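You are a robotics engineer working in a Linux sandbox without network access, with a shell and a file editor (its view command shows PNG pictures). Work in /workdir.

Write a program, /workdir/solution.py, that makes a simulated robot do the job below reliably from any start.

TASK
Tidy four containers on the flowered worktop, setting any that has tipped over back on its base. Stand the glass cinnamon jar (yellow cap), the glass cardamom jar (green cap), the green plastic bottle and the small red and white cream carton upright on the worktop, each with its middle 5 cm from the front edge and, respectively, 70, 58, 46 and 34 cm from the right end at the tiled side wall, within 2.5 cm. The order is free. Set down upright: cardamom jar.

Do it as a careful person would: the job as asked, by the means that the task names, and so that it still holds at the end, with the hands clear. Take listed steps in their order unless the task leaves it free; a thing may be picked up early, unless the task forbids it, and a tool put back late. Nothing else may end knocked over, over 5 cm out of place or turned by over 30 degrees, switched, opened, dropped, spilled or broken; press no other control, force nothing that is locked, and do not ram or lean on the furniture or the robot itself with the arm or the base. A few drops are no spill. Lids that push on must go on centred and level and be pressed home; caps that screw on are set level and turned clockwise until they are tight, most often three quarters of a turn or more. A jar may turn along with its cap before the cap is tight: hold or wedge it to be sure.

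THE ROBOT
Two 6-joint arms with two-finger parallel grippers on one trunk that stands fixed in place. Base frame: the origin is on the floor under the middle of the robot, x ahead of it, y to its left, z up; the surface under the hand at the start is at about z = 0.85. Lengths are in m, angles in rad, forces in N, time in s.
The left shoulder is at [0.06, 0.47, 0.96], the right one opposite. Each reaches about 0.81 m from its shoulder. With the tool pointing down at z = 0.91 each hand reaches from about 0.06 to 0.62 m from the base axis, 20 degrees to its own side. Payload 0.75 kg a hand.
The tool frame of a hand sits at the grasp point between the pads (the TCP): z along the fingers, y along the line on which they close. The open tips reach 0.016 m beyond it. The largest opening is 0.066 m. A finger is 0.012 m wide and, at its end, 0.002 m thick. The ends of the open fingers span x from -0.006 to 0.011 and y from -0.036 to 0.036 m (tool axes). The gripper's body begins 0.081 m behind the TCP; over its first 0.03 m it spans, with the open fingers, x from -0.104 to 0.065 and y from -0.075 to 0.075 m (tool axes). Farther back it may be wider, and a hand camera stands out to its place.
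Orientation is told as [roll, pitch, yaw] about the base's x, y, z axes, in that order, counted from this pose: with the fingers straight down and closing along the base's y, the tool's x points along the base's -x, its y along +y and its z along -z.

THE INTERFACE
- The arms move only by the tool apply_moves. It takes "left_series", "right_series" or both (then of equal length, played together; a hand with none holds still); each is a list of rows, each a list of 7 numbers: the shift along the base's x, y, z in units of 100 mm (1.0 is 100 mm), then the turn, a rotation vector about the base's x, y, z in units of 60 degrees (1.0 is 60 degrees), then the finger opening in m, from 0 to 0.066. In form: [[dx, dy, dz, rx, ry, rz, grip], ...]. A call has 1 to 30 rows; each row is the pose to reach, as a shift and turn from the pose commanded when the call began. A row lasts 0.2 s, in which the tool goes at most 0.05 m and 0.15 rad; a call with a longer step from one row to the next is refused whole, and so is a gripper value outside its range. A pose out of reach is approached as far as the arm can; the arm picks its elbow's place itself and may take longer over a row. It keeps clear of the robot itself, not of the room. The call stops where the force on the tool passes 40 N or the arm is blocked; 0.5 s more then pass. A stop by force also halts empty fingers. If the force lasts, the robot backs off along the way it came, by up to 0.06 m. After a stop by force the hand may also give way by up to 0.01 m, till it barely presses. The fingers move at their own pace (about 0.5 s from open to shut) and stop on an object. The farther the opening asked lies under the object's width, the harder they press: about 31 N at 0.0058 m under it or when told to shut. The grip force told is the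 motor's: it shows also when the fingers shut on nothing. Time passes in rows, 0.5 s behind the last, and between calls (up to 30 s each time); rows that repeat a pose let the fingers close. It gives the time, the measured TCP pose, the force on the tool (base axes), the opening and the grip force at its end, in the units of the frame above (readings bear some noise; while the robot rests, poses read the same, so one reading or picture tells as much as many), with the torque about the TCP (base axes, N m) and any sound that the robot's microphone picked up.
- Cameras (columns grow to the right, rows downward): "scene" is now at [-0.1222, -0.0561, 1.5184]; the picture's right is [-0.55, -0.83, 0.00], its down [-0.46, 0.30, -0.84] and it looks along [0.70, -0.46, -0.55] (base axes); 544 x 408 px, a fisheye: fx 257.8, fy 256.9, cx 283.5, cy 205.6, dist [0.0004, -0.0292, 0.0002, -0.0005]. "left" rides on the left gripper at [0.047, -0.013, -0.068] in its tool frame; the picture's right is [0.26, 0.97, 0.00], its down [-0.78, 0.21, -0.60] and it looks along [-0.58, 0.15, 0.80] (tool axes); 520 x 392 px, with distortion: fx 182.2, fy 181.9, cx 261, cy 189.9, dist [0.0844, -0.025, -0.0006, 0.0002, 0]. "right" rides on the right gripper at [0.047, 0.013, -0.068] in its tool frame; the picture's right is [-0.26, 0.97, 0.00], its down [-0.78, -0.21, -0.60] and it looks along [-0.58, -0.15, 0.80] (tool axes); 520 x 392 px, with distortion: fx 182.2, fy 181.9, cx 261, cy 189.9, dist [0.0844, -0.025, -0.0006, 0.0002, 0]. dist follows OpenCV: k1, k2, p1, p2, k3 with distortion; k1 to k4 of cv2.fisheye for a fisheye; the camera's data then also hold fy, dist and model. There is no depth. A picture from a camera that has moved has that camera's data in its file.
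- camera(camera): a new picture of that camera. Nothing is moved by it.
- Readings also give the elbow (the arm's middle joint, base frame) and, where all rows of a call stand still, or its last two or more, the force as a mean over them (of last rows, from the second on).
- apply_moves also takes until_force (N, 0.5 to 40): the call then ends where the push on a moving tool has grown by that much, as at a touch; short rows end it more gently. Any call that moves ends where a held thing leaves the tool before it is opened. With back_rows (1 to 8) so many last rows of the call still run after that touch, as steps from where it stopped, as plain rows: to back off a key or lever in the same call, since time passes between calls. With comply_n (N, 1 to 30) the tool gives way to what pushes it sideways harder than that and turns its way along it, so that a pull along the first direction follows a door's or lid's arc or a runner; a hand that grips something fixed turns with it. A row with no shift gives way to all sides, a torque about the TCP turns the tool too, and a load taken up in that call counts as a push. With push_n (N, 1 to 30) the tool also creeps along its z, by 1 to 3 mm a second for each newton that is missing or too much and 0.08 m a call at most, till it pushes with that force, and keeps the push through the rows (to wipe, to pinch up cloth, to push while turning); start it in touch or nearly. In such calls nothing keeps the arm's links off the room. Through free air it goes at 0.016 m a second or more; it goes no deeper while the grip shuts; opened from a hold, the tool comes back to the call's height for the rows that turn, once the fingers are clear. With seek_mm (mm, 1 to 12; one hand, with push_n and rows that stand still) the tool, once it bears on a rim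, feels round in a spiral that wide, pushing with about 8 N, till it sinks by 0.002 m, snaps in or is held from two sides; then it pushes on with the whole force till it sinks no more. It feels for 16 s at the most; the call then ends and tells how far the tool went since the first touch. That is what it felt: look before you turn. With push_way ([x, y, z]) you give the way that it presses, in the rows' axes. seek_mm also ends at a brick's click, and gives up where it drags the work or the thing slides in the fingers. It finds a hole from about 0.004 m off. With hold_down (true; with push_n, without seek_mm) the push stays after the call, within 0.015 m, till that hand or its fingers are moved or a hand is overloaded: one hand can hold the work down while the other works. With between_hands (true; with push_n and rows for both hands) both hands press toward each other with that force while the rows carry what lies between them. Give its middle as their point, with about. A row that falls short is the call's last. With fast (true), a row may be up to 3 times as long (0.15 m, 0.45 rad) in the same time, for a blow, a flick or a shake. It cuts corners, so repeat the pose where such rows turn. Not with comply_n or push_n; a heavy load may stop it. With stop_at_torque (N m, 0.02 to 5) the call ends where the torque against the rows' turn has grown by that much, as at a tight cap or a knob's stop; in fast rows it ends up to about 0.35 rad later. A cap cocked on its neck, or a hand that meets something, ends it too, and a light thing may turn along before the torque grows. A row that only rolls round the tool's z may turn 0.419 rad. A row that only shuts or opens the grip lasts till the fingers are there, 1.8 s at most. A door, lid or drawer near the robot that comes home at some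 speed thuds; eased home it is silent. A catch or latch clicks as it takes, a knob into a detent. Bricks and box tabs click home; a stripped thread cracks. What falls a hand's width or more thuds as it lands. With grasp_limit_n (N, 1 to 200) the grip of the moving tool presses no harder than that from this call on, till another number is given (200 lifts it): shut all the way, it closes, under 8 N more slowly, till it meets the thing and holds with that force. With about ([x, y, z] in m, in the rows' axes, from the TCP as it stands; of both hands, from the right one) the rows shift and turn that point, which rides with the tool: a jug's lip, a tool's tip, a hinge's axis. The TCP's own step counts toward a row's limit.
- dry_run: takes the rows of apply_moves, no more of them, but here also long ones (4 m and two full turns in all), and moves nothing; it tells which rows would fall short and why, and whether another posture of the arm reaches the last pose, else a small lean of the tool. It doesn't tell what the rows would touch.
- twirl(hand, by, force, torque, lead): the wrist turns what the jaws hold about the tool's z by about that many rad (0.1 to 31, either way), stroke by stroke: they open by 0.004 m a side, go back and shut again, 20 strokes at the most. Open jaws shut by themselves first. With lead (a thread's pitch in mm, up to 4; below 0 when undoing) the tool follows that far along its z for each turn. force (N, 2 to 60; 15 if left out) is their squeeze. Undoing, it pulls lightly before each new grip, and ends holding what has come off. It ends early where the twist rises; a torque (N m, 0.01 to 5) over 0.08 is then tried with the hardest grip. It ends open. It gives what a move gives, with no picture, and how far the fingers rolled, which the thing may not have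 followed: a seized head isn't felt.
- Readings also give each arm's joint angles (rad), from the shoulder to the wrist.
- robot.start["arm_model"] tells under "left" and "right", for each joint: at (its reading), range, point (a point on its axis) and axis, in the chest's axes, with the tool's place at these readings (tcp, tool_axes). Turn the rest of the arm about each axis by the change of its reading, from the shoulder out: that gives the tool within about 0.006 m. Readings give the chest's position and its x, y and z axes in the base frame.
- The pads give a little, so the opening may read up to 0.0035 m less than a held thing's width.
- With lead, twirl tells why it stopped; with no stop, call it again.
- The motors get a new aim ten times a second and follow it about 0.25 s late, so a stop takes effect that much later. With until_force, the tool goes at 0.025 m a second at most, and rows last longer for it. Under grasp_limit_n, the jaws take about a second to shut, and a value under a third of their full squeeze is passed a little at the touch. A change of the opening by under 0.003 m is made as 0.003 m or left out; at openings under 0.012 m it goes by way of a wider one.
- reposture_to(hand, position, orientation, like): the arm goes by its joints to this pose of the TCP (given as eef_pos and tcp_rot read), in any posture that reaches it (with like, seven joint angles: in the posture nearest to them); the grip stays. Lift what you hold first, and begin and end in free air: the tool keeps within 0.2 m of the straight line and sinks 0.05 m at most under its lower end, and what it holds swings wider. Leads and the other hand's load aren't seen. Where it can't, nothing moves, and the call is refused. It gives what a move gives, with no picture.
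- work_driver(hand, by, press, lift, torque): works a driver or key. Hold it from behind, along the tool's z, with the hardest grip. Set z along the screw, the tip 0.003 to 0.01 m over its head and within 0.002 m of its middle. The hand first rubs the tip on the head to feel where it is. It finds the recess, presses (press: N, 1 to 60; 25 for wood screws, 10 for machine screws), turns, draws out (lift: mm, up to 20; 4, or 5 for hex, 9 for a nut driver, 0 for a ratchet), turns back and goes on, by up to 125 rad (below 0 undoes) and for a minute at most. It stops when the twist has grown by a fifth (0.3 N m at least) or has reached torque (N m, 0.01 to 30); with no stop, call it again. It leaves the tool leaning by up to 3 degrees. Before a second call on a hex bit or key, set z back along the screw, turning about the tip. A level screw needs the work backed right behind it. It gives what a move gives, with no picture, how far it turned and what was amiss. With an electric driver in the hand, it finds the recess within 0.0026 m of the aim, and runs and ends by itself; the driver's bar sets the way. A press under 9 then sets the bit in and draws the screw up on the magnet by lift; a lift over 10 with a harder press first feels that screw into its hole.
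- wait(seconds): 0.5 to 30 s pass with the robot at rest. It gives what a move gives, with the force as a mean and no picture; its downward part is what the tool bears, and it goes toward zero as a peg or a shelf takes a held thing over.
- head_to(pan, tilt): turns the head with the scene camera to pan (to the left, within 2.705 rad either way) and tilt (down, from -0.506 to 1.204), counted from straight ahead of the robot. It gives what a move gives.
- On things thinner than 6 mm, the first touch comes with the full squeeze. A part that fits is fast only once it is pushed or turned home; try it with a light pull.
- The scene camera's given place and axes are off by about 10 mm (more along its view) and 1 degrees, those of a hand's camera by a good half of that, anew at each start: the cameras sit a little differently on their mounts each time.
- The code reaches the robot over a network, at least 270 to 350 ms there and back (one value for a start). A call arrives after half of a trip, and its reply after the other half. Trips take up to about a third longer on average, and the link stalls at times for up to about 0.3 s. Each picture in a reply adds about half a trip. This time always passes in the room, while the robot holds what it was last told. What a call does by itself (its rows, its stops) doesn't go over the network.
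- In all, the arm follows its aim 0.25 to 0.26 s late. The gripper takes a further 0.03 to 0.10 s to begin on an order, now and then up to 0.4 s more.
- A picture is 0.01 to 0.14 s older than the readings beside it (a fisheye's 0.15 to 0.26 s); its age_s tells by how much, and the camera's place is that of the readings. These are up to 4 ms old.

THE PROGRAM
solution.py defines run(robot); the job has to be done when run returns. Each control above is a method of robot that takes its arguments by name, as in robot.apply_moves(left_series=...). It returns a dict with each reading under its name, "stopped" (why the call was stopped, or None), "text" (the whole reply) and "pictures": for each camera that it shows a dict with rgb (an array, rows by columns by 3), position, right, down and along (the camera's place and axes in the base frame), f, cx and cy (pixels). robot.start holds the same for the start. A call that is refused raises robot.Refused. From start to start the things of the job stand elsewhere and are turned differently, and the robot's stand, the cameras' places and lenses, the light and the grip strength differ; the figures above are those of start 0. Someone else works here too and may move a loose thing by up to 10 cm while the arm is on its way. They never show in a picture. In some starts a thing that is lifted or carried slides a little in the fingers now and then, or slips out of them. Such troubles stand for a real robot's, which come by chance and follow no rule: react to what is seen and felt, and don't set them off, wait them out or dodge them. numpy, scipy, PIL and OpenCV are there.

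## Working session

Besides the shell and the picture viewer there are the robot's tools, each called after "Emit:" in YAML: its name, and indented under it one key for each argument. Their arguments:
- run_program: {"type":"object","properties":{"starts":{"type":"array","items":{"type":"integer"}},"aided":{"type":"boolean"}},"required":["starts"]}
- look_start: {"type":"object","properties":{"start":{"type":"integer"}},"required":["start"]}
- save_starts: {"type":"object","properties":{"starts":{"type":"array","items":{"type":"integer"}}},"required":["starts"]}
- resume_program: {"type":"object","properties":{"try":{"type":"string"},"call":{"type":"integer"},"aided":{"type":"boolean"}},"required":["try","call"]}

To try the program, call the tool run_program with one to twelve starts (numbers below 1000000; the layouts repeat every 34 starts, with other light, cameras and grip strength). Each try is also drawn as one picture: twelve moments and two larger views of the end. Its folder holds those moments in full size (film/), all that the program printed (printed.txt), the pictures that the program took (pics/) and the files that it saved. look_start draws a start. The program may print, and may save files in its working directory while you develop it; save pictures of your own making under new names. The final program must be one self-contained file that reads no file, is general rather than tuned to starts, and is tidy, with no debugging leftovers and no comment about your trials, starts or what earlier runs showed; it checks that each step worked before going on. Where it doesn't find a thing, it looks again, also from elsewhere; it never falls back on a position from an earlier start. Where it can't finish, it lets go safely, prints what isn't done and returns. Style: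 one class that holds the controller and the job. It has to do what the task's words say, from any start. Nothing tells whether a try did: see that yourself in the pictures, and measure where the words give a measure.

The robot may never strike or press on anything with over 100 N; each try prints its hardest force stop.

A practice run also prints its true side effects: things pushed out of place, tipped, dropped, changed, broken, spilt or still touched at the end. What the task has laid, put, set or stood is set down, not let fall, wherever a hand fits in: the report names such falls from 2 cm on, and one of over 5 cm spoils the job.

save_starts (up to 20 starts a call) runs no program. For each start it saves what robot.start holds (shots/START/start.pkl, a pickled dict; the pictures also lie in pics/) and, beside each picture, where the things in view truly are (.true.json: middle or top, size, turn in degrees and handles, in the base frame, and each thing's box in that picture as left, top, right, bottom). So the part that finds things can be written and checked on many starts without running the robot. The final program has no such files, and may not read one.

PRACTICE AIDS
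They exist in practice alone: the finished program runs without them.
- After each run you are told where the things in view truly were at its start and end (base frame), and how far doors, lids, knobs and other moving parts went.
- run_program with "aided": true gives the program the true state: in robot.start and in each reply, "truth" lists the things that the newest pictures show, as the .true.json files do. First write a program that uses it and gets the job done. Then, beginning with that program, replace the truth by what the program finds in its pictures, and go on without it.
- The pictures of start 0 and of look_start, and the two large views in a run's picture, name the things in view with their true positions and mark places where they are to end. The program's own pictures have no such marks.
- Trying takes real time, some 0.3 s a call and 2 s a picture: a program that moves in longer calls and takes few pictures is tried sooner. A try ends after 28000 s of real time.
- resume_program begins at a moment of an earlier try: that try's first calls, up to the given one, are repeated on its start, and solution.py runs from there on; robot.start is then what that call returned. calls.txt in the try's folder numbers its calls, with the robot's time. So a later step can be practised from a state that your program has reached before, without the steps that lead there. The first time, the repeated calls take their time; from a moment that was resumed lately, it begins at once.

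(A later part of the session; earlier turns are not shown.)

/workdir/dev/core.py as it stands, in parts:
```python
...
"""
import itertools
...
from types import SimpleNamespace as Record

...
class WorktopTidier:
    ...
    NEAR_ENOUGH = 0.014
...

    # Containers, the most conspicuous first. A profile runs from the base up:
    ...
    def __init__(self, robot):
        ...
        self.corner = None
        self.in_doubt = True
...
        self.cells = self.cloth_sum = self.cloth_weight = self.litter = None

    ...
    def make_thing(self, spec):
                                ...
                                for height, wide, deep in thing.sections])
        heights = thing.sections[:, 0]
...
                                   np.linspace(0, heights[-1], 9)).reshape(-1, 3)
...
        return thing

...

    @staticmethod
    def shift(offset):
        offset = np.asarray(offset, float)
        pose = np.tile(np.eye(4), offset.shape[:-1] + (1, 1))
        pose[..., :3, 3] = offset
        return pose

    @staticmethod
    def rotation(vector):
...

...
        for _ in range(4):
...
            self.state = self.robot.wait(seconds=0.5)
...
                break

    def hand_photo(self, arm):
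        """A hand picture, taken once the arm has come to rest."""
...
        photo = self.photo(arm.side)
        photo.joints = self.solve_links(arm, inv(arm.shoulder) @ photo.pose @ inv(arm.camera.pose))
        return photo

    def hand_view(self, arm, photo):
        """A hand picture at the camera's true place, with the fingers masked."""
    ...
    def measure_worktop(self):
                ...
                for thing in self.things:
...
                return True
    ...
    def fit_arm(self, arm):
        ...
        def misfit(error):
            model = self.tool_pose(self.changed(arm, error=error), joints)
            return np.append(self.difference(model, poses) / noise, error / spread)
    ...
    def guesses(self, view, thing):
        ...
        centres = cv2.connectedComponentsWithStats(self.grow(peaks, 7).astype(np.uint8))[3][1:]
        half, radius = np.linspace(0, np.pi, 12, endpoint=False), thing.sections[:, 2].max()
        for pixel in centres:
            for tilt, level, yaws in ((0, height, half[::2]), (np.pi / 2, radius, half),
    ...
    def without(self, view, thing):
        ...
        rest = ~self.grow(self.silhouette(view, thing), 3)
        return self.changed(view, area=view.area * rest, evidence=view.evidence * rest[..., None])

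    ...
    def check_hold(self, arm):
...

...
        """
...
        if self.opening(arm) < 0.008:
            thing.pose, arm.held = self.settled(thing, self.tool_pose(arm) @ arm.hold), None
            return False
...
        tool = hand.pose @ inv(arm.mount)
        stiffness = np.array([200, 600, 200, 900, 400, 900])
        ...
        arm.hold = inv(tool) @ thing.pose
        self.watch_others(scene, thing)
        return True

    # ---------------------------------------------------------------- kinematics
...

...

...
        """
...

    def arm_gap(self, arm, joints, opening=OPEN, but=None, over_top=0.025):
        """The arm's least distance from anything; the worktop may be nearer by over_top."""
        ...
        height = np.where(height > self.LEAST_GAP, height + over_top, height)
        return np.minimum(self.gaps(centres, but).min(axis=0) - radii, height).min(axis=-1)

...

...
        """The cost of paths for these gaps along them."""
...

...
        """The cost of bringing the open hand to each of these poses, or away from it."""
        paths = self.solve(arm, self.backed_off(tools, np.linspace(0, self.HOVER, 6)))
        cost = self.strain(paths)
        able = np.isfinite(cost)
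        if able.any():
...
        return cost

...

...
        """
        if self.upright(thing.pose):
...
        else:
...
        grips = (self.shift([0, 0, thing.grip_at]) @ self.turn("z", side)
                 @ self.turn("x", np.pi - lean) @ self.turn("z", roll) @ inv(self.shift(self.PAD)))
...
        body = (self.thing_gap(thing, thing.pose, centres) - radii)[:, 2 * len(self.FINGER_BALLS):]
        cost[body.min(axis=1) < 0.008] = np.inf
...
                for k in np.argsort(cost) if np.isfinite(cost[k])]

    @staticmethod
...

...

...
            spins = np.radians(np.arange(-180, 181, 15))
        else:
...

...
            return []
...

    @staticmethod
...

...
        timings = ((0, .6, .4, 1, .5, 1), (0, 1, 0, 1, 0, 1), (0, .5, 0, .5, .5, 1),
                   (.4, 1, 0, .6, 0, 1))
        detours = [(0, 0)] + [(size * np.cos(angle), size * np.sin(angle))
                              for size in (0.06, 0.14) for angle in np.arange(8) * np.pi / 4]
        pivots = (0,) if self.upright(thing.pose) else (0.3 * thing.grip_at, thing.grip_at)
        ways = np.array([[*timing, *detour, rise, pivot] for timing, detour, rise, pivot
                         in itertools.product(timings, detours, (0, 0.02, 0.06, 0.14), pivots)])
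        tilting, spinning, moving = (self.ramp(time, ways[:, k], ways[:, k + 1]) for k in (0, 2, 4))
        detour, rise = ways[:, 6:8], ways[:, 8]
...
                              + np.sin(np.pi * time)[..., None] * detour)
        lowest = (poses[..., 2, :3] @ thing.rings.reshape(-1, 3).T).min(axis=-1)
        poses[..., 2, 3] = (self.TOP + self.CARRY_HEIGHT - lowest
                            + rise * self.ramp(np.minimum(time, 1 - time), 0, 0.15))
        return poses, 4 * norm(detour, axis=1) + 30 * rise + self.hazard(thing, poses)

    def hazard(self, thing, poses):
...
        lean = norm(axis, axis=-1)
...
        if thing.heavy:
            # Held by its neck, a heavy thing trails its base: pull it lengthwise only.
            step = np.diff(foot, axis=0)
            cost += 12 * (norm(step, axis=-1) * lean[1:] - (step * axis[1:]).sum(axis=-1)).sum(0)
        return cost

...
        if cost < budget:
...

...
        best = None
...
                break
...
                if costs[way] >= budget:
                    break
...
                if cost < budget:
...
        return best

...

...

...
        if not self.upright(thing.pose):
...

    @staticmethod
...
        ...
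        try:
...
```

```bash
cd /workdir/dev; diff -q core.py core_v2.py; python3 - <<'E'
from ed import *
import ed
rep('''import itertools
from types''','''import itertools
from contextlib import contextmanager
from types''')
rep('''    MOST_MOVES = 16
''','''    MOST_MOVES = 20
    MOVE_COST, MOST_COST = 1.5, 14.0   # of one more move; of any plan worth trying
''')
rep('''        self.in_doubt = True
        self.cells''','''        self.in_doubt = True
        self.current = None
        self.cells''')
rep('''thing.goal = self.apply(self.corner, [self.FROM_EDGE, thing.from_wall, 0])''','''thing.goal = self.corner @ self.shift([self.FROM_EDGE, thing.from_wall, 0])''')
rep('''        thing.middle = np.array([0, 0, thing.sections[-1, 0] / 2])
''','''        heights = thing.sections[:, 0]
        thing.skin = self.resample(thing.rings.reshape(len(heights), -1), heights,
                                   np.linspace(0, heights[-1], 9)).reshape(-1, 3)
        thing.middle = np.array([0, 0, heights[-1] / 2])
''')
method('hand_photo','''
    def rest(self, arm):
        """Wait until the arm and its fingers stand still."""
        for _ in range(4):
            before = np.append(self.joints(arm), self.opening(arm))
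            self.state = self.robot.wait(seconds=0.5)
            if abs(np.append(self.joints(arm), self.opening(arm)) - before).max() < 0.004:
                break

    def hand_photo(self, arm):
        """A hand picture, taken once the arm has come to rest."""
        self.rest(arm)
        photo = self.photo(arm.side)
        photo.joints = self.solve_links(arm, inv(arm.shoulder) @ photo.pose @ inv(arm.camera.pose))
        return photo
''')
rep('''        """Measure how the held container sits; it slides and swivels along the pads most easily."""
        thing = arm.held
        hand, scene = self.hand_view(arm, self.hand_photo(arm)), self.scene_view()
''','''        """Measure how the held container sits in the hand; False if it is no longer there.

        It slides and swivels most easily along the pads.
        """
        thing, photo = arm.held, self.hand_photo(arm)
        if self.opening(arm) < 0.008:
            thing.pose, arm.held = self.settled(thing, self.tool_pose(arm) @ arm.hold), None
            return False
        hand, scene = self.hand_view(arm, photo), self.scene_view()
''')
rep('''        self.watch_others(scene, thing)
''','''        self.watch_others(scene, thing)
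        return True
''')
method('gap','''
    def gaps(self, points, but=None):
        """Distances of points from the room and from each container.

        A lying container may be brushed lightly, as it cannot fall over.
        """
        gaps = [self.room_gap(self.apply(inv(self.corner), points))]
        for thing in self.found(but):
            gap = self.thing_gap(thing, thing.pose, points)
            gaps.append(gap if self.upright(thing.pose) else np.maximum(gap, 0.006 + gap / 3))
        return np.array(gaps)
''')
rep('''np.minimum(self.gap(centres, but) - radii, height)''','''np.minimum(self.gaps(centres, but).min(axis=0) - radii, height)''')
method('crowding','''
    def crowding(self, gaps):
        """The cost of paths for these gaps along them."""
        cost = self.ramp(gaps, self.EASY_GAP, 0) ** 2 + self.ramp(gaps, 2 * self.LEAST_GAP, 0)
        return np.where(gaps.min(axis=0) > self.LEAST_GAP,
                        2 * (cost.max(axis=0) + cost.mean(axis=0)), np.inf)
''')
method('access','''
    def access(self, arm, thing, tools, opening=OPEN):
        """The cost of bringing the open hand to each of these poses, or away from it."""
        paths = self.solve(arm, self.backed_off(tools, np.linspace(0, self.HOVER, 6)))
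        cost = self.strain(paths)
        able = np.isfinite(cost)
        if able.any():
            cost[able] += self.crowding(self.arm_gap(arm, paths[:, able], opening, thing))
            cost[able] += self.littered(self.balls(arm, paths[0, able], opening)[0])
        return cost
''')
method('grips','''
    def grips(self, arm, thing, place):
        """Usable grips (the tool's pose in the container's frame), the cheapest first.

        To be righted, a container is best taken with the hand leaning halfway toward
        its cap: the hand then leans as far the other way once the container stands.
        """
        if self.upright(thing.pose):
            sides, leans, best = range(0, 360, 90 if thing.square else 30), (0, 20, 40, 60), 10
        elif self.upright(place):
            sides, leans, best = (0,) if thing.square else (0, -15, 15), (40, 45, 55, 65, 75, 85), 45
        else:
            sides, leans, best = (0,), (45, 60, 75, 90, 105, 120, 135), 90
        side, lean, roll = np.radians(list(itertools.product(sides, leans, (-90, 90)))).T
        grips = (self.shift([0, 0, thing.grip_at]) @ self.turn("z", side)
                 @ self.turn("x", np.pi - lean) @ self.turn("z", roll) @ inv(self.shift(self.PAD)))
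        tools = thing.pose @ grips
        openings = (self.OPEN, min(thing.grip_width + 0.009, self.OPEN))
        costs = np.array([self.access(arm, thing, tools, opening) + 0.5 * k
                          for k, opening in enumerate(openings)])
        cost = costs.min(axis=0) + abs(lean - np.radians(best)) + 2 * abs(tools[:, 2, 1])
        cost += self.random.uniform(0, 0.3 * thing.failures, len(cost))
        centres, radii = self.balls(arm, self.solve(arm, tools), self.OPEN)
        body = (self.thing_gap(thing, thing.pose, centres) - radii)[:, 2 * len(self.FINGER_BALLS):]
        cost[body.min(axis=1) < 0.008] = np.inf
        return [Record(thing=thing, place=place, arm=arm, grip=grips[k], cost=cost[k],
                       opening=openings[costs[:, k].argmin()])
                for k in np.argsort(cost) if np.isfinite(cost[k])]
''')
method('righting','''
    @staticmethod
    def tipping(pose, place):
        """The shortest turn that gives a container the slope that it has at a place."""
        axis = np.cross(pose[:3, 2], [0, 0, 1])
        now, then = np.arccos(np.clip([pose[2, 2], place[2, 2]], -1, 1))
        return axis / (norm(axis) + 1e-12) * (now - then)
''')
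method('stood','''
    def brought(self, pose, place, spin=0.0):
        """The pose after tipping it, spinning it about the vertical and moving it to a place."""
        return (self.shift(place[:3, 3]) @ self.turn("z", spin)
                @ self.rotation(self.tipping(pose, place)) @ self.shift(-pose[:3, 3]) @ pose)

    def endings(self, move):
        """The move with each of the best spins; a standing container may face any way."""
        pose, place = move.thing.pose, move.place
        if self.upright(place):
            spins = np.radians(np.arange(-180, 181, 15))
        else:
            spin = np.angle(complex(*place[:2, 2]) / complex(*pose[:2, 2]))
            spins = np.array([spin, spin - np.copysign(2 * np.pi, spin)])
        ends = self.brought(pose, place, spins)
        costs = move.cost + 0.4 * abs(spins) + self.access(move.arm, move.thing, ends @ move.grip)
        return [self.changed(move, spin=spins[k], end=ends[k], cost=costs[k])
                for k in np.argsort(costs)[:8] if np.isfinite(costs[k])]

    def drafts(self, thing, place):
        """Moves to a place that can be begun and ended, the cheapest first; they lack a way."""
        core = self.apply(place, thing.skin * [0.7, 0.7, 1])
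        if self.gaps(core, thing).min() < self.LEAST_GAP:
            return []
        return sorted((draft for arm in filter(self.calibrated, self.arms)
                       for move in self.thinned(self.grips(arm, thing, place), 16)
                       for draft in self.endings(move)), key=lambda draft: draft.cost)

    @staticmethod
    def thinned(ranking, count):
        """The best few of a ranking, and ever fewer of the rest."""
        if len(ranking) <= count:
            return ranking
        return [ranking[k] for k in np.unique(np.geomspace(3, len(ranking) + 2, count)
                                              .round().astype(int) - 3)]
''')
method('routes','''
    def routes(self, move):
        """Ways (time, way, pose) to bring a container over its place, and their costs."""
        thing, time = move.thing, np.linspace(0, 1, 29)[:, None]
        timings = ((0, .6, .4, 1, .5, 1), (0, 1, 0, 1, 0, 1), (0, .5, 0, .5, .5, 1),
                   (.4, 1, 0, .6, 0, 1))
        detours = [(0, 0)] + [(size * np.cos(angle), size * np.sin(angle))
                              for size in (0.06, 0.14) for angle in np.arange(8) * np.pi / 4]
        pivots = (0,) if self.upright(thing.pose) else (0.3 * thing.grip_at, thing.grip_at)
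        ways = np.array([[*timing, *detour, rise, pivot] for timing, detour, rise, pivot
                         in itertools.product(timings, detours, (0, 0.02, 0.06, 0.14), pivots)])
        tilting, spinning, moving = (self.ramp(time, ways[:, k], ways[:, k + 1]) for k in (0, 2, 4))
        detour, rise = ways[:, 6:8], ways[:, 8]
        begin, end = self.apply(np.array([thing.pose, move.end]), np.outer(ways[:, 9], [0, 0, 1]))
        poses = (self.turn("z", move.spin * spinning)
                 @ self.rotation(tilting[..., None] * self.tipping(thing.pose, move.place))
                 @ self.shift(-begin) @ thing.pose)
        poses[..., :2, 3] += (begin[:, :2] + moving[..., None] * (end - begin)[:, :2]
                              + np.sin(np.pi * time)[..., None] * detour)
        lowest = (poses[..., 2, :3] @ thing.rings.reshape(-1, 3).T).min(axis=-1)
        poses[..., 2, 3] = (self.TOP + self.CARRY_HEIGHT - lowest
                            + rise * self.ramp(np.minimum(time, 1 - time), 0, 0.15))
        return poses, 4 * norm(detour, axis=1) + 30 * rise + self.hazard(thing, poses)
''')
method('hazard','''
    def hazard(self, thing, poses):
        """The cost of ways on which a container that slips could fall off or hit another."""
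        local = inv(self.corner) @ poses
        foot, axis = local[..., :2, 3], local[..., :2, 2]
        lean = norm(axis, axis=-1)
        heading = axis / (lean[..., None] + 1e-9)
        landing = (foot[..., 0] + heading[..., 0] * (thing.middle[2] + 0.02)
                   - thing.rolls * abs(heading[..., 1]))
        risk = self.ramp(landing, 0.06, -0.02)
        for other in self.found(but=thing):
            if self.upright(other.pose):
                spot = (inv(self.corner) @ other.pose)[:2, 3]
                apart = norm(foot + 1.8 * thing.middle[2] * heading - spot, axis=-1)
                risk += self.ramp(apart, 0.12, 0.04)
        cost = 3 * (risk * self.ramp(lean, 0.15, 0.35)).mean(axis=0)
        if thing.heavy:
            # Held by its neck, a heavy thing trails its base: pull it lengthwise only.
            step = np.diff(foot, axis=0)
            cost += 12 * (norm(step, axis=-1) * lean[1:] - (step * axis[1:]).sum(axis=-1)).sum(0)
        return cost
''')
method('plan_carry','''
    def passage(self, move, poses, path, budget):
        """The cost of one way for what the container and the arm come near to."""
        thing = move.thing
        points = self.apply(poses, thing.skin)
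        gaps = self.gaps(points, thing).min(axis=-1).T
        # What is near at the outset cannot be helped, as long as it comes hardly nearer.
        gaps += np.maximum(self.LEAST_GAP + 0.003 - gaps[0], 0)
        cost = (self.crowding(gaps) - self.crowding(gaps[:1]) / 2).sum()
        if cost < budget:
            cost += self.crowding(self.arm_gap(move.arm, path, thing.grip_width, thing))
        return cost + 1.5 * self.littered(points).max()

    def complete(self, drafts, budget=MOST_COST, slack=0.0):
        """The best of the drafts with its way, or None if there is none within the budget."""
        best = None
        for draft in self.thinned(drafts, 30):
            if draft.cost >= budget:
                break
            poses, costs = self.routes(draft)
            paths = self.solve(draft.arm, poses @ draft.grip)
            costs += draft.cost + self.strain(paths, slack)
            for way in self.thinned(np.argsort(costs)[:np.sum(costs < budget)], 40):
                if costs[way] >= budget:
                    break
                cost = costs[way] + self.passage(draft, poses[:, way], paths[:, way],
                                                 budget - costs[way])
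                if cost < budget:
                    best, budget = self.changed(draft, cost=cost, path=paths[:, way]), cost - 0.1
        return best
''')
method('plan','''
    def plan(self, thing, budget=MOST_COST):
        """The best move that stands a container on its goal, or None."""
        return self.complete(self.drafts(thing, thing.goal), budget)
''')
method('spare_spots','''
    def spare_places(self, thing, attitude):
        """A few free places, well apart, where a container in this attitude can wait."""
        spots = self.grid(np.eye(4), np.arange(0.09, 0.3, 0.04), np.arange(0.14, 0.92, 0.04))
        places = self.corner @ self.shift(spots.reshape(-1, 3)) @ attitude
        points, middles = self.apply(places, thing.skin), self.apply(places, [thing.middle])[:, 0]
        room = self.gaps(points, thing).min(axis=(0, 2))
        cost = (norm(middles - self.apply(thing.pose, thing.middle), axis=1)
                + norm(middles - thing.goal[:3, 3], axis=1) - 4 * np.minimum(room, 0.1))
        cost[(room < 0.03) | (self.littered(points) > 0)] = np.inf
        for _ in range(5):
            if np.isfinite(cost.min()):
                yield places[cost.argmin()]
                cost[norm(middles - middles[cost.argmin()], axis=1) < 0.075] = np.inf

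    def alternatives(self, thing):
        """Where else a container could be put, and the cost of the moves that this adds."""
        if not self.done(thing):
            yield thing.goal, 0.0
        attitudes = [np.eye(4)]
        if not self.upright(thing.pose):
            cap_to_front = self.turn("y", -np.pi / 2) @ self.shift(-thing.middle)
            attitudes.append(self.shift([0, 0, thing.sections[:, 2].max()]) @ cap_to_front)
        for attitude in attitudes:
            for place in self.spare_places(thing, attitude):
                yield place, self.MOVE_COST * (1 + self.done(thing))

    @staticmethod
    @contextmanager
    def supposing(thing, pose):
        actual, thing.pose = thing.pose, pose
        try:
            yield
        finally:
            thing.pose = actual

    def prepare(self, thing, budget):
        """A move of a container, or of one in its way, after which it gets to its goal."""
        leads = []
        for other in self.found():
            if other is not thing:
                with self.supposing(other, None):
                    if not self.plan(thing, budget - 0.5):
                        continue
            for place, extra in self.alternatives(other):
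                drafts = self.drafts(other, place) if place is not thing.goal else []
                if drafts and extra + drafts[0].cost < budget:
                    with self.supposing(other, drafts[0].end):
                        sequels = self.drafts(thing, thing.goal)
                    if sequels:
                        leads.append((extra + drafts[0].cost + sequels[0].cost, extra, drafts))
        best = None
        for least, extra, drafts in sorted(leads, key=lambda lead: lead[0]):
            move = self.complete(drafts, budget - least + drafts[0].cost)
            if move:
                with self.supposing(move.thing, move.end):
                    sequel = self.plan(thing, budget - extra - move.cost)
                if sequel:
                    best, budget = move, extra + move.cost + sequel.cost - 0.5
        return best
''')
method('next_move','''
    def next_move(self):
        """The next move toward the row, which is built from the left; None if there is none."""
        waiting = [thing for thing in self.found() if not self.done(thing)]
        for thing in sorted(waiting, key=lambda thing: (
                thing.failures // 3, thing is not self.current, -thing.from_wall)):
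            move = self.plan(thing)
            if move is None or move.cost > 2 * self.MOVE_COST:
                move = self.prepare(thing, move.cost if move else 2 * self.MOST_COST) or move
            if move:
                self.current = thing
                return move
        return None
''')
method('placed','''
    @staticmethod
    def changed(record, **fields):
        return Record(**{**vars(record), **fields})
''')
import re
ed.s=re.sub(r'self\.placed\(([\w.]+), ',r'self.changed(\1, pose=',ed.s)
rep('Record(**{**vars(arm), "error": error})','self.changed(arm, error=error)')
rep('''Record(**{**vars(view), "area": view.area * rest,
                         "evidence": view.evidence * rest[..., None]})''','''self.changed(view, area=view.area * rest, evidence=view.evidence * rest[..., None])''')
rep('thing.middle) - thing.goal)[:2])','thing.middle) - thing.goal[:3, 3])[:2])')
rep('''        self.reach(arm, stop(self.HOVER))
''','''        self.reach(arm, stop(self.HOVER))
        if move.opening < self.OPEN:
            self.set_grip(arm, move.opening)
''')
rep('''            clear = self.arm_gap(arm, self.line(arm, stop(distance)), but=thing).min() > 0
            if not clear or''','''            gap = self.arm_gap(arm, self.line(arm, stop(distance)), move.opening, thing).min()
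            if gap < 0 or''')
method('replan_carry','''
    def replan(self, move):
        """A way on for the held container; if need be, one that leaves it a little tilted."""
        arm, tool = move.arm, self.tool_pose(move.arm)
        pose = tool @ arm.hold
        turn = self.tipping(pose, move.place)
        for tilt in (0, 0.15, 0.3):
            allowed = np.append(np.zeros(3), turn * min(tilt / (norm(turn) + 1e-9), 1))
            with self.supposing(arm.held, self.nudged(pose, allowed)):
                drafts = self.endings(self.changed(move, grip=inv(arm.held.pose) @ tool, cost=0))
                way = self.complete(drafts, 2 * self.MOST_COST, slack=0.03)
            if way:
                return self.changed(way, tilt=tilt)
        return None
''')
method('carry','''
    def carry(self, move):
        """Bring the held container over its place; True once it is seen to be there."""
        arm, thing, place = move.arm, move.thing, move.place
        for _ in range(4):
            way = self.replan(move)
            if way is None:
                return False
            self.follow(arm, way.path, self.LADEN)
            if not self.check_hold(arm):
                return False
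            if (norm(self.tipping(thing.pose, place)) < way.tilt + 0.1
                    and norm((thing.pose - place)[:2, 3]) < 0.025):
                above = self.shift([0, 0, 0.008]) @ self.brought(thing.pose, place)
                return way.tilt > 0 or self.reach(arm, above @ inv(arm.hold), within=0.003)
        return False
''')
rep('''        foot = [*pose[:2, 3], self.TOP]
        if self.upright(pose):
            return self.stood(pose, foot, 0.0)
        return (self.shift(foot) @ self.turn''','''        foot = self.shift([*pose[:2, 3], self.TOP])
        if self.upright(pose):
            return self.brought(pose, foot)
        return (foot @ self.turn''')
rep('self.carry(move.arm, move.spot)','self.carry(move)')
done()
E
python3 - <<'E'
s=open('/workdir/dev/recorder.py').read()
s=s.replace("wrap('replan_carry'","wrap('replan'").replace("spot {_mm(o.spot[:2])} lean","{'' if o.place is o.thing.goal else 'ASIDE' if T.upright(o.place) else 'LAY'} spot {_mm(o.place[:2, 3])} open {o.opening:.3f} lean")
open('/workdir/dev/recorder.py','w').write(s)
s=open('/workdir/dev/plan_test.py').read()
s=s.replace("th.goal=T.apply(T.corner,[.05,th.from_wall,0])","th.goal=T.corner@T.shift([.05,th.from_wall,0])")
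s=s.replace("T.gap(skin(T,th,p),th).min()>.002","min([T.thing_gap(o,o.pose,skin(T,th,p)).min() for o in T.found(th)]+[T.gaps(skin(T,th,p))[0].min()])>.002")
s=s.replace("c=T.plan_carry(m.arm,m.thing,m.grip,m.spot); m.thing.pose=T.settled(m.thing,T.tool_pose(m.arm,c.path[-1])@inv(m.grip))","m.thing.pose=T.settled(m.thing,m.end)")
s=s.replace("{'' if m.spot is m.thing.goal else 's'}","{'' if m.place is m.thing.goal else 's' if T.upright(m.place) else 'l'}{'n'*(m.opening<.066)}")
s=s.replace("for i in range(9)","for i in range(12)")
open('/workdir/dev/plan_test.py','w').write(s)
E
grep -n "placed\|stood\|righting\|self.gap(" core.py snap.py u2.py
export OMP_NUM_THREADS=1; (timeout 550 python3 plan_test.py 0 108 2 > p0.txt 2>&1 &  timeout 550 python3 plan_test.py 1 108 2 > p1.txt 2>&1; wait); sort -n p0.txt p1.txt > p.txt; awk '$1<12 || /cpu[0-9][0-9]/ || /STUCK|[sln]:|Error|File/' p.txt | cut -c1-200; wc -l p.txt
```

```text
0 L0 cinL45:0.2 carR45:0.4 greR45:1.3 creR75:1.5 cpu1
1 L1 cinL45:0.2 carR45:0.4 greR45:0.6 creR0:0.2 cpu1
2 L2 cinL45:0.2 carR45:0.4 greR45:0.6 creR0:0.2 cpu1
3 L3 cinL40:0.4 carR45:0.2 greR45:1.0 creR0:0.2 cpu1
4 L4 cinL40:0.4 carR45:0.2 greR45:1.0 creR0:0.2 cpu1
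5 L5 cinL45:0.2 carR45:0.4 greR45:0.6 creR0:0.2 cpu1
6 L6 cinL40:0.5 carR45:0.6 greR45:0.7 creR0:0.2 cpu1
7 L7 cinL40:0.5 carR45:0.6 greR45:0.7 creR0:0.2 cpu1
8 L8 cinL45:0.2 carR45:0.4 greR45:0.6 creR0:0.2 cpu1
9 L9 cinL45:0.2 carR45:0.4 greR45:0.6 creR0:0.2 cpu1
10 L10 cinL40:0.5 carR45:0.6 greR45:1.1 creR0:0.2 cpu2
11 L11 cinL45:0.8 carR45:0.5 greR45:1.0 creR20:0.2 cpu1
51 L15 cinL40:0.5 * carR45n:2.0 greR45:0.7 creR20:0.2 cpu1
70 L34 cinL45:0.2 carR45:0.4 * greR45n:2.7 creR75:1.7 cpu3
80 L8 cinL45:0.2 carR45:0.4 greR45:0.6 * creR105l:1.2 creR45:0.2 cpu1
82 L10 cinL40:0.5 carR45:0.6 * creR0:0.4 greR75:1.2 cpu14
87 L15 cinL40:0.5 carR45:0.6 * greR85n:2.7 creR20:0.2 cpu2
92 L20 cinL40:0.5 * carR55:3.1 greR45:1.3 creR0:0.2 cpu14
101 L29 cinL45:0.2 * carR105l:1.3 carR45:0.2 greR45:0.6 creR0:0.2 cpu4
103 L31 cinL45:0.2 carR45:0.4 * greR65:3.6 creR0:0.2 cpu12
106 L34 cinL45:0.2 carR45:0.4 * creR90l:0.4 greR45:1.1 creR45:0.5 cpu10
108 p.txt
```

```bash
cd /workdir/dev; python3 - <<'E'
from ed import *
method('gaps','''
    def gaps(self, points, but=None, radii=0.0):
        """Distances of points or balls from the room and from each container.

        A lying container may at worst be brushed, as it cannot fall over.
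        """
        gaps = [self.room_gap(self.apply(inv(self.corner), points)) - radii]
        for thing in self.found(but):
            gap = self.thing_gap(thing, thing.pose, points) - radii
            gaps.append(gap if self.upright(thing.pose) else np.maximum(gap, 0.006 + gap / 3))
        return np.array(gaps)
''')
rep('self.gaps(centres, but).min(axis=0) - radii','self.gaps(centres, but, radii).min(axis=0)')
done()
s=open('/workdir/dev/plan_test.py').read()
a=s.index('def trial'); b=s.index('        if not m: break')
s=s[:a]+'''def free(T,th,p): return min([T.thing_gap(o,o.pose,skin(T,th,p)).min() for o in T.found(th)]+[T.gaps(skin(T,th,p))[0].min()])>.0005 and T.apply(inv(T.corner)@p,th.middle)[0]>.02
def slip(T,m,rng):
    th=m.thing
    for _ in range(100):
        p=T.tool_pose(m.arm,m.path[rng.integers(3,29)])@inv(m.grip)
        if p[2,2]>.97: p=T.nudged(p,np.r_[0,0,0,rng.normal(0,1,2),0])
        p=T.settled(th,p); p=T.nudged(p,np.r_[rng.normal(0,.015,2),0,0,0,rng.normal(0,.3)],th.middle)
        if not free(T,th,p): continue
        if th.rolls and not T.upright(p):
            d=rng.choice([-1,1])*p[:3,0]*.002
            for k in range(rng.integers(0,110)):
                if free(T,th,T.shift(d)@p): p=T.shift(d)@p
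        th.pose=p; return
def trial(seed,verbose=False):
    rng=np.random.default_rng(seed); s=[*range(34),34,68][seed%36]; T=world(s); out=[]; mode=min(seed//36,3); when=rng.integers(4,size=1+(mode==3)); t0=time.process_time()
    for i in range(12):
        m=T.next_move()
        if m and mode and i in when: (shove(T,m.thing,rng,mode==2) if mode<3 or rng.random()<.25 else slip(T,m,rng)); out.append('*'); m=T.next_move()
'''+s[b:]
open('/workdir/dev/plan_test.py','w').write(s)
E
export OMP_NUM_THREADS=1; (timeout 570 python3 plan_test.py 108 308 2 > p0.txt 2>&1 &  timeout 570 python3 plan_test.py 109 308 2 > p1.txt 2>&1; wait); sort -n p0.txt p1.txt > p.txt; awk '/cpu[2-9][0-9]/ || /STUCK|s:|sn:|:[4-9]\.|:[1-9][0-9]\.|Error|File/' p.txt | cut -c1-220; wc -l p.txt
```

```text
109 L1 cinL45:0.2 carR45:0.4 * creR0:0.2 cpu1 STUCK [('green', [267, 473, 25], 155)] [ 0.22 -0.62]
112 L4 * carR90ln:5.4 cinR45:0.6 carR45:0.2 greR45:1.0 creR0:0.2 cpu8
120 L12 cinL45:0.2 * cinL0s:0.2 carL45:0.5 * cinL105l:2.4 cinL45:0.3 greR45:0.6 creR0:0.2 cpu16
146 L2 cinL45:0.2 carR45:0.4 greR45:0.6 * greR20s:0.5 creR85:1.1 greR20:0.4 cpu6
151 L7 cinL40:0.5 * carR45:1.6 * greR105l:11.7 greR40:1.2 creR0:0.2 cpu4
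152 L8 * greR45:0.5 creR0:0.2 cpu7 STUCK [('cinna', [158, 617, 21], -80), ('carda', [138, 568, 22], -90)] [ 0.22 -0.62]
155 L11 * cinL120l:4.7 * cinL20:0.2 carR45:0.5 greR45:1.0 creR20:0.2 cpu3
157 L13 * cinL75:1.8 * cinL0s:0.5 carL45:0.2 cinL20:0.2 greR45:0.6 creR0:0.2 cpu4
158 L14 cinL45:0.8 * cinL20s:0.6 carL45:1.4 * cinL40:1.1 greR45:0.9 creR0:0.2 cpu6
162 L18 * cinL45n:2.3 carR45:0.4 * creR0s:0.5 greR45:0.2 creR20:0.2 cpu4
165 L21 cinL45:0.2 * cinL0s:0.5 * cinL20s:0.5 carL45:0.7 cinL20:0.2 greR45:0.6 creR0:0.2 cpu10
167 L23 * cinL105l:1.1 cinL45:0.3 carR45:0.4 * carL20s:1.3 greR85n:2.0 carL20:1.3 creR0:0.2 cpu26
169 L25 cinL45:0.2 * cinL0s:0.4 carL45:1.7 * cinL45:1.3 greR45:0.6 creR0:0.2 cpu25
181 L1 cinL45:0.2 carR45:0.4 * creR0:0.2 cpu1 STUCK [('green', [310, 402, 25], 125)] [ 0.22 -0.62]
185 L5 * cinL105l:1.5 * cinR75:4.2 carR45:0.4 greR45:0.6 creR0:0.2 cpu6
186 L6 * cinL105l:3.7 cinL45:0.4 * cinL0s:0.3 carL45:1.3 cinL0:0.2 greR45:0.7 creR0:0.2 cpu7
192 L12 cinL45:0.2 carR45:0.4 * creR0:0.2 cpu1 STUCK [('green', [289, 456, 25], 130)] [ 0.22 -0.62]
195 L15 * cinL45:0.7 * cinL0s:0.2 carR45:1.2 cinL0:0.2 greR45:0.7 creR20:0.2 cpu9
199 L19 cinL45:0.2 * cinL0s:0.2 * carL75:2.6 cinL20:0.2 greR45:0.6 creR0:0.2 cpu8
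200 L20 * cinL20:0.2 carR45:0.6 * creR0:0.2 cpu2 STUCK [('green', [181, 551, 25], 133)] [ 0.27 -0.62]
210 L30 cinL45:0.2 * carR55:1.7 * greL55sn:4.7 greR20:0.4 creR0:0.2 cpu31
211 L31 * cinL105ln:6.3 * cinL45:4.4 carR45:0.4 greR45:0.7 creR0:0.2 cpu19
223 L7 cinL40:0.5 * cinL0s:0.3 carL45:0.7 * cinL45n:2.1 greR45:0.7 creR0:0.2 cpu3
224 L8 cinL45:0.2 carR45:0.4 * greR105l:4.0 * greR75:0.8 creR0:0.2 cpu3
234 L18 cinL45:0.2 * cinL0s:0.2 carL45:0.6 * cinL20:0.2 greR45:0.6 creR0:0.2 cpu5
237 L21 cinL45:0.2 * cinL0s:0.2 carL45:0.5 * cinL20:0.2 greR45:0.6 creR0:0.2 cpu8
241 L25 * greR45:0.5 * creR45:0.1 cpu7 STUCK [('cinna', [142, 613, 21], -90), ('carda', [138, 568, 22], -90)] [ 0.22 -0.62]
243 L27 cinL45:0.2 * cinL0s:0.4 carL45:0.8 * cinL65:1.8 greR45:0.9 creR0:0.2 cpu5
245 L29 cinL45:0.2 * carL60l:2.2 carR45:0.6 * greR55:1.5 creR0:0.2 cpu20
247 L31 cinL45:0.2 * carR55n:4.8 greR45:0.7 * creR20:0.2 cpu19
251 L68 * cinL45:0.2 carR45:0.4 * greL55s:2.6 greR20:0.2 creR75:1.8 cpu12
257 L5 cinL45:0.2 carR45:0.4 * carR0s:0.2 * greL55:2.8 carR0:1.7 creR0:0.2 cpu22
262 L10 cinL40:0.5 carR45:0.6 * greR45:0.9 * greR20s:0.7 creR75:1.0 greR20:0.7 cpu9
264 L12 * cinL105ln:5.6 * cinL45:1.1 carR45:0.4 greR45:0.6 creR0:0.2 cpu3
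268 L16 cinL40:0.5 carR45:0.6 * carL20s:1.1 * greR105l:2.4 greR45:1.1 carL20:1.1 creR0:0.2 cpu16
275 L23 * carR45:0.3 greR45:0.6 creR0:0.2 cpu2 STUCK [('cinna', [283, 732, 21], 175)] [ 0.22 -0.62]
279 L27 * cinL45n:5.9 carR45:0.4 * greR20:0.2 creR0:0.2 cpu6
285 L33 * cinL45:2.0 carR45:0.2 * greR85n:4.5 creR0:0.2 cpu9
286 L34 cinL45:0.2 * greR45s:0.9 carR45:0.9 greR20:0.2 creR75:1.7 cpu8
288 L0 * cinL90l:1.2 cinL45:0.3 * cinL0s:0.2 carL45:0.8 cinL20:0.2 greR45:1.3 creR75:1.5 cpu13
296 L8 * cinL45:0.4 carR45:0.4 * creR20s:0.2 greR45:0.2 creR20:0.2 cpu3
303 L15 * greR45:0.7 * creR85:2.5 cpu9 STUCK [('cinna', [106, 612, 21], -88), ('carda', [138, 568, 22], -90)] [ 0.27 -0.62]
306 L18 * carR45:0.3 greR45:0.6 creR0:0.2 cpu1 STUCK [('cinna', [313, 648, 21], 141)] [ 0.22 -0.62]
200 p.txt
```

```bash
cd /workdir/dev; cat > d1.py <<'E'
from plan_test import *
for seed in map(int,sys.argv[1:]):
    T,o=trial(seed); print(o)
    for th in T.things:
        if not T.done(th):
            for place,extra in T.alternatives(th):
                d=T.drafts(th,place); m=T.complete(d,30)
                print('  ',th.name[:4],_mm((inv(T.corner)@place)[:3,3]),'grips',[len(T.grips(a,th,place)) for a in T.arms],'drafts',len(d),d and round(d[0].cost,1),m and round(m.cost,1))
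E
OMP_NUM_THREADS=1 python3 d1.py 275 306 109 200
```

```text
275 L23 * carR45:0.3 greR45:0.6 creR0:0.2 cpu2 STUCK [('cinna', [283, 732, 21], 175)] [ 0.22 -0.62]Traceback (most recent call last):
  File "/workdir/dev/d1.py", line 8, in <module>
    print('  ',th.name[:4],_mm((inv(T.corner)@place)[:3,3]),'grips',[len(T.grips(a,th,place)) for a in T.arms],'drafts',len(d),d and round(d[0].cost,1),m and round(m.cost,1))
                           ^^^
NameError: name '_mm' is not defined
```

```bash
cd /workdir/dev; sed -i '1a from plan_test import _mm' d1.py; OMP_NUM_THREADS=1 python3 d1.py 275 306 109 200 | cut -c1-120
```

```text
275 L23 * carR45:0.3 greR45:0.6 creR0:0.2 cpu2 STUCK [('cinna', [283, 732, 21], 175)] [ 0.22 -0.62]
   cinn [50, 700, 0] grips [0, 0] drafts 0 [] None
   cinn [210, 700, 0] grips [0, 0] drafts 0 [] None
   cinn [130, 740, 0] grips [0, 0] drafts 0 [] None
   cinn [290, 700, 0] grips [0, 0] drafts 0 [] None
   cinn [130, 820, 0] grips [0, 0] drafts 0 [] None
   cinn [250, 620, 0] grips [0, 0] drafts 0 [] None
   cinn [302, 700, 21] grips [0, 0] drafts 0 [] None
   cinn [182, 780, 21] grips [0, 0] drafts 0 [] None
   cinn [222, 700, 21] grips [0, 0] drafts 0 [] None
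   cinn [141, 700, 21] grips [0, 0] drafts 0 [] None
   cinn [342, 620, 21] grips [0, 0] drafts 0 [] None
306 L18 * carR45:0.3 greR45:0.6 creR0:0.2 cpu1 STUCK [('cinna', [313, 648, 21], 141)] [ 0.22 -0.62]
   cinn [50, 700, 0] grips [0, 0] drafts 0 [] None
   cinn [250, 660, 0] grips [0, 0] drafts 0 [] None
   cinn [170, 740, 0] grips [0, 0] drafts 0 [] None
   cinn [170, 660, 0] grips [0, 0] drafts 0 [] None
   cinn [290, 580, 0] grips [0, 0] drafts 0 [] None
   cinn [90, 740, 0] grips [0, 0] drafts 0 [] None
   cinn [302, 660, 21] grips [2, 0] drafts 0 [] None
   cinn [222, 700, 21] grips [2, 0] drafts 0 [] None
   cinn [141, 740, 21] grips [2, 0] drafts 0 [] None
   cinn [342, 580, 21] grips [2, 0] drafts 0 [] None
   cinn [342, 740, 21] grips [2, 0] drafts 0 [] None
109 L1 cinL45:0.2 carR45:0.4 * creR0:0.2 cpu1 STUCK [('green', [267, 473, 25], 155)] [ 0.22 -0.62]
   gree [50, 460, 0] grips [0, 0] drafts 0 [] None
   gree [250, 460, 0] grips [0, 0] drafts 0 [] None
   gree [170, 460, 0] grips [0, 0] drafts 0 [] None
   gree [250, 540, 0] grips [0, 0] drafts 0 [] None
   gree [210, 380, 0] grips [0, 0] drafts 0 [] None
   gree [250, 620, 0] grips [0, 0] drafts 0 [] None
   gree [363, 460, 25] grips [0, 0] drafts 0 [] None
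   gree [283, 460, 25] grips [0, 0] drafts 0 [] None
   gree [202, 460, 25] grips [0, 0] drafts 0 [] None
   gree [403, 540, 25] grips [0, 0] drafts 0 [] None
   gree [403, 620, 25] grips [0, 0] drafts 0 [] None
200 L20 * cinL20:0.2 carR45:0.6 * creR0:0.2 cpu2 STUCK [('green', [181, 551, 25], 133)] [ 0.27 -0.62]
   gree [50, 460, 0] grips [0, 0] drafts 0 [] None
   gree [170, 500, 0] grips [0, 0] drafts 0 [] None
   gree [250, 540, 0] grips [0, 0] drafts 0 [] None
   gree [250, 460, 0] grips [0, 0] drafts 0 [] None
   gree [250, 620, 0] grips [0, 0] drafts 0 [] None
   gree [170, 420, 0] grips [0, 0] drafts 0 [] None
   gree [243, 460, 25] grips [0, 0] drafts 0 [] None
   gree [322, 460, 25] grips [0, 0] drafts 0 [] None
   gree [403, 540, 25] grips [0, 0] drafts 0 [] None
   gree [403, 460, 25] grips [0, 0] drafts 0 [] None
   gree [403, 620, 25] grips [0, 0] drafts 0 [] None
```

```bash
cd /workdir/dev; cat > d2.py <<'E'
from plan_test import *
T=world(23); a=T.arms[1]; print(a.links, a.shoulder[:3,3]); print(T.robot.start['arm_model']['left']['range'])
for lean in (0,15,30,45,60):
    ok=[r for r in np.arange(.1,.85,.01) if T.possible(T.solve(a,T.backed_off(T.shift([a.shoulder[0,3]+r,a.shoulder[1,3],.872])@T.turn('y',-np.radians(lean))@T.TOOL_DOWN,np.linspace(0,.085,6))))]
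    print(lean,round(min(ok),2),round(max(ok),2))
E
OMP_NUM_THREADS=1 python3 d2.py
```

```text
[0.30585997 0.30001317 0.19972023] [0.0599 0.4701 0.9601]
[[-3.05433, 3.05433], [-1.81514, 1.22173], [0.0, 0.0], [0.03491, 3.10669], [-3.05433, 3.05433], [-1.8326, 2.19911], [-3.05433, 3.05433]]
0 0.1 0.55
15 0.14 0.61
30 0.21 0.68
45 0.61 0.72
60 0.75 0.75
```

```bash
cd /workdir/dev; python3 - <<'E'
from ed import *
rep('''        if self.upright(thing.pose):
            sides, leans, best = range(0, 360, 90 if thing.square else 30), (0, 20, 40, 60), 10
        elif self.upright(place):
            sides, leans, best = (0,) if thing.square else (0, -15, 15), (40, 45, 55, 65, 75, 85), 45
        else:
            sides, leans, best = (0,), (45, 60, 75, 90, 105, 120, 135), 90
''','''        sides = (0,) if thing.square else (0, -15, 15, -28, 28)
        if self.upright(thing.pose):
            sides, leans, best = range(0, 360, 90 if thing.square else 30), (0, 20, 40, 60), 10
        elif self.upright(place):
            leans, best = (40, 45, 55, 65, 75, 85), 45
        else:
            leans, best = range(45, 136, 15), 90
''')
rep('thing.grip_width + 0.009','thing.grip_width + 0.007')
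rep('0.006 + gap / 3','0.0065 + gap / 5')
rep('''            cap_to_front = self.turn("y", -np.pi / 2) @ self.shift(-thing.middle)
            attitudes.append(self.shift([0, 0, thing.sections[:, 2].max()]) @ cap_to_front)
''','''            attitudes += [self.shift([0, 0, thing.radius]) @ self.turn("z", heading)
                          @ self.turn("y", -np.pi / 2) @ self.shift(-thing.middle)
                          for heading in (0.0, -1.0, 1.0)]
''')
rep('''        for _ in range(5):
            if np.isfinite(cost.min()):''','''        for _ in range(4):
            if np.isfinite(cost.min()):''')
rep('''        thing.middle = np.array([0, 0, heights[-1] / 2])
''','''        thing.middle = np.array([0, 0, heights[-1] / 2])
        thing.radius = thing.sections[:, 2].max()
''')
rep('''        half, radius = np.linspace(0, np.pi, 12, endpoint=False), thing.sections[:, 2].max()
''','''        half, radius = np.linspace(0, np.pi, 12, endpoint=False), thing.radius
''')
rep('self.shift([0, thing.sections[:, 2].max(), 0])','self.shift([0, thing.radius, 0])')
done()
E
cat > d3.py <<'E'
from plan_test import *
for seed in map(int,sys.argv[1:]): print(trial(seed)[1],flush=True)
E
export OMP_NUM_THREADS=1; (python3 d3.py 109 152 181 192 200 151 & python3 d3.py 241 275 303 306 211 264 279; wait)
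```

```text
109 L1 cinL45:0.2 carR45:0.4 * creR0:0.2 cpu2 STUCK [('green', [267, 473, 25], 155)] [ 0.22 -0.62]
152 L8 * cinL45n:5.6 carR45:0.4 * greR85n:2.3 creR0:0.2 cpu16
181 L1 cinL45:0.2 carR45:0.4 * creR0:0.2 cpu2 STUCK [('green', [310, 402, 25], 125)] [ 0.22 -0.62]
192 L12 cinL45:0.2 carR45:0.4 * creR0:0.2 cpu2 STUCK [('green', [289, 456, 25], 130)] [ 0.22 -0.62]
241 L25 * cinL45n:6.2 * carR45n:1.9 greR45:0.6 creR0:0.2 cpu23
200 L20 * cinL20:0.2 carR45:0.6 * greL75n:5.1 creR20:0.2 cpu3
275 L23 * carR45:0.3 greR45:0.6 creR0:0.2 cpu4 STUCK [('cinna', [283, 732, 21], 175)] [ 0.22 -0.62]
151 L7 cinL40:0.5 * carR45:1.6 * greR105l:8.7 greR45:1.3 creR0:0.2 cpu8
303 L15 * cinL45:6.3 * cinL0s:0.2 carL55:1.9 cinL0:0.2 greR45:0.7 creR20:0.2 cpu38
306 L18 * carR45:0.3 cinR135l:2.1 cinL55:1.2 * greR45:0.3 creR20:0.2 cpu3
211 L31 * cinL105l:5.3 * cinR45:3.3 carR45:0.4 greR45:0.7 creR0:0.2 cpu25
264 L12 * cinL105ln:5.2 * cinL45:0.9 carR45:0.4 greR45:0.6 creR0:0.2 cpu9
279 L27 * cinL45n:5.3 carR45:0.4 * greR20:0.2 creR0:0.2 cpu12
```

```bash
cd /workdir/dev; python3 - <<'E'
from ed import *
rep('''        self.survey()
        for _ in range(self.MOST_MOVES):
            move = self.next_move()
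            if move is None:
                return
            self.perform(move)
            self.survey()
''','''        self.survey()
        other_pans = [-0.6, 0.3]
        for _ in range(self.MOST_MOVES):
            move = self.next_move()
            if move:
                self.perform(move)
            elif other_pans and not all(map(self.done, self.things)):
                self.robot.head_to(pan=other_pans.pop(), tilt=0.9)
                self.in_doubt = True
            else:
                return
            self.survey()
''')
done()
E
cat > stage.py <<'E'


# ---- development stress harness: lays things askew or lets go mid-carry
_plain_hook = _hook
def _hook(T, r):
    rng = np.random.default_rng(int(abs(sum(r.start['pictures']['scene']['position'])) * 1e4))
    events = dict(zip(rng.choice(4, 2, replace=False).tolist(), rng.choice(['lay', 'drop', 'drop'], 2).tolist()))
    next_move, follow, check = T.next_move, T.follow, T.check_hold
    def staged():
        m = next_move()
        k = m and T.things.index(m.thing) if False else m and [t is m.thing for t in T.things].index(True)
        if m and events.get(k) == 'lay' and not T.upright(m.thing.pose):
            del events[k]; th = m.thing
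            for _ in range(30):
                a = rng.uniform(0, 7); d = rng.uniform(0, .03 if th.heavy else .1)
                p = T.nudged(th.pose, np.r_[d * np.cos(a), d * np.sin(a), 0, 0, 0, rng.uniform(-1, 1) * (.8 if th.heavy else 3)], th.middle * (not th.heavy))
                if T.apply(inv(T.corner) @ p, th.middle)[0] < .08 or T.littered(T.apply(p, th.skin)) > 0: continue
                s = T.complete(T.drafts(th, p), 4)
                if s: r.say('STAGE lay'); return s
        return m
    def dropping(arm, path, speed, **k):
        i = arm.held and [t is arm.held for t in T.things].index(True)
        if arm.held and speed is T.LADEN and events.get(i) == 'drop' and not T.upright(arm.held.pose):
            del events[i]; n = int(rng.integers(6, 20)); follow(arm, path[:n], speed, **k); th = arm.held
            r.say('STAGE drop at', n, 'tilt', round(np.degrees(np.arccos((T.tool_pose(arm) @ arm.hold)[2, 2]))))
            T.set_grip(arm, T.OPEN); th.pose, arm.held = T.settled(th, T.tool_pose(arm) @ arm.hold), None
            return False
        return follow(arm, path, speed, **k)
    T.next_move, T.follow, T.check_hold = staged, dropping, lambda arm: arm.held is not None and check(arm)
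    _plain_hook(T, r)
E
./build.sh stage.py; python3 -m pyflakes core.py 2>&1 | head; cat > /workdir/tr.sh <<'E'
#!/bin/bash
for d in "$@"; do echo "== $d"; grep -v -e "still_there True" -e "set_grip" -e "next_move none" -e calibrate_hand -e measure_worktop -e set_down /workdir/runs/$d/trace.txt | sed -E 's/ spot \[[^]]*\]//; s/ t=[0-9.]+//; s/tcp in thing/at/; s/, /,/g; s/ open 0.066//; s/; the commanded.*//; s/next_move/>>/' | cut -c1-200; done
E
```

```text
python3.13: No module named pyflakes
```

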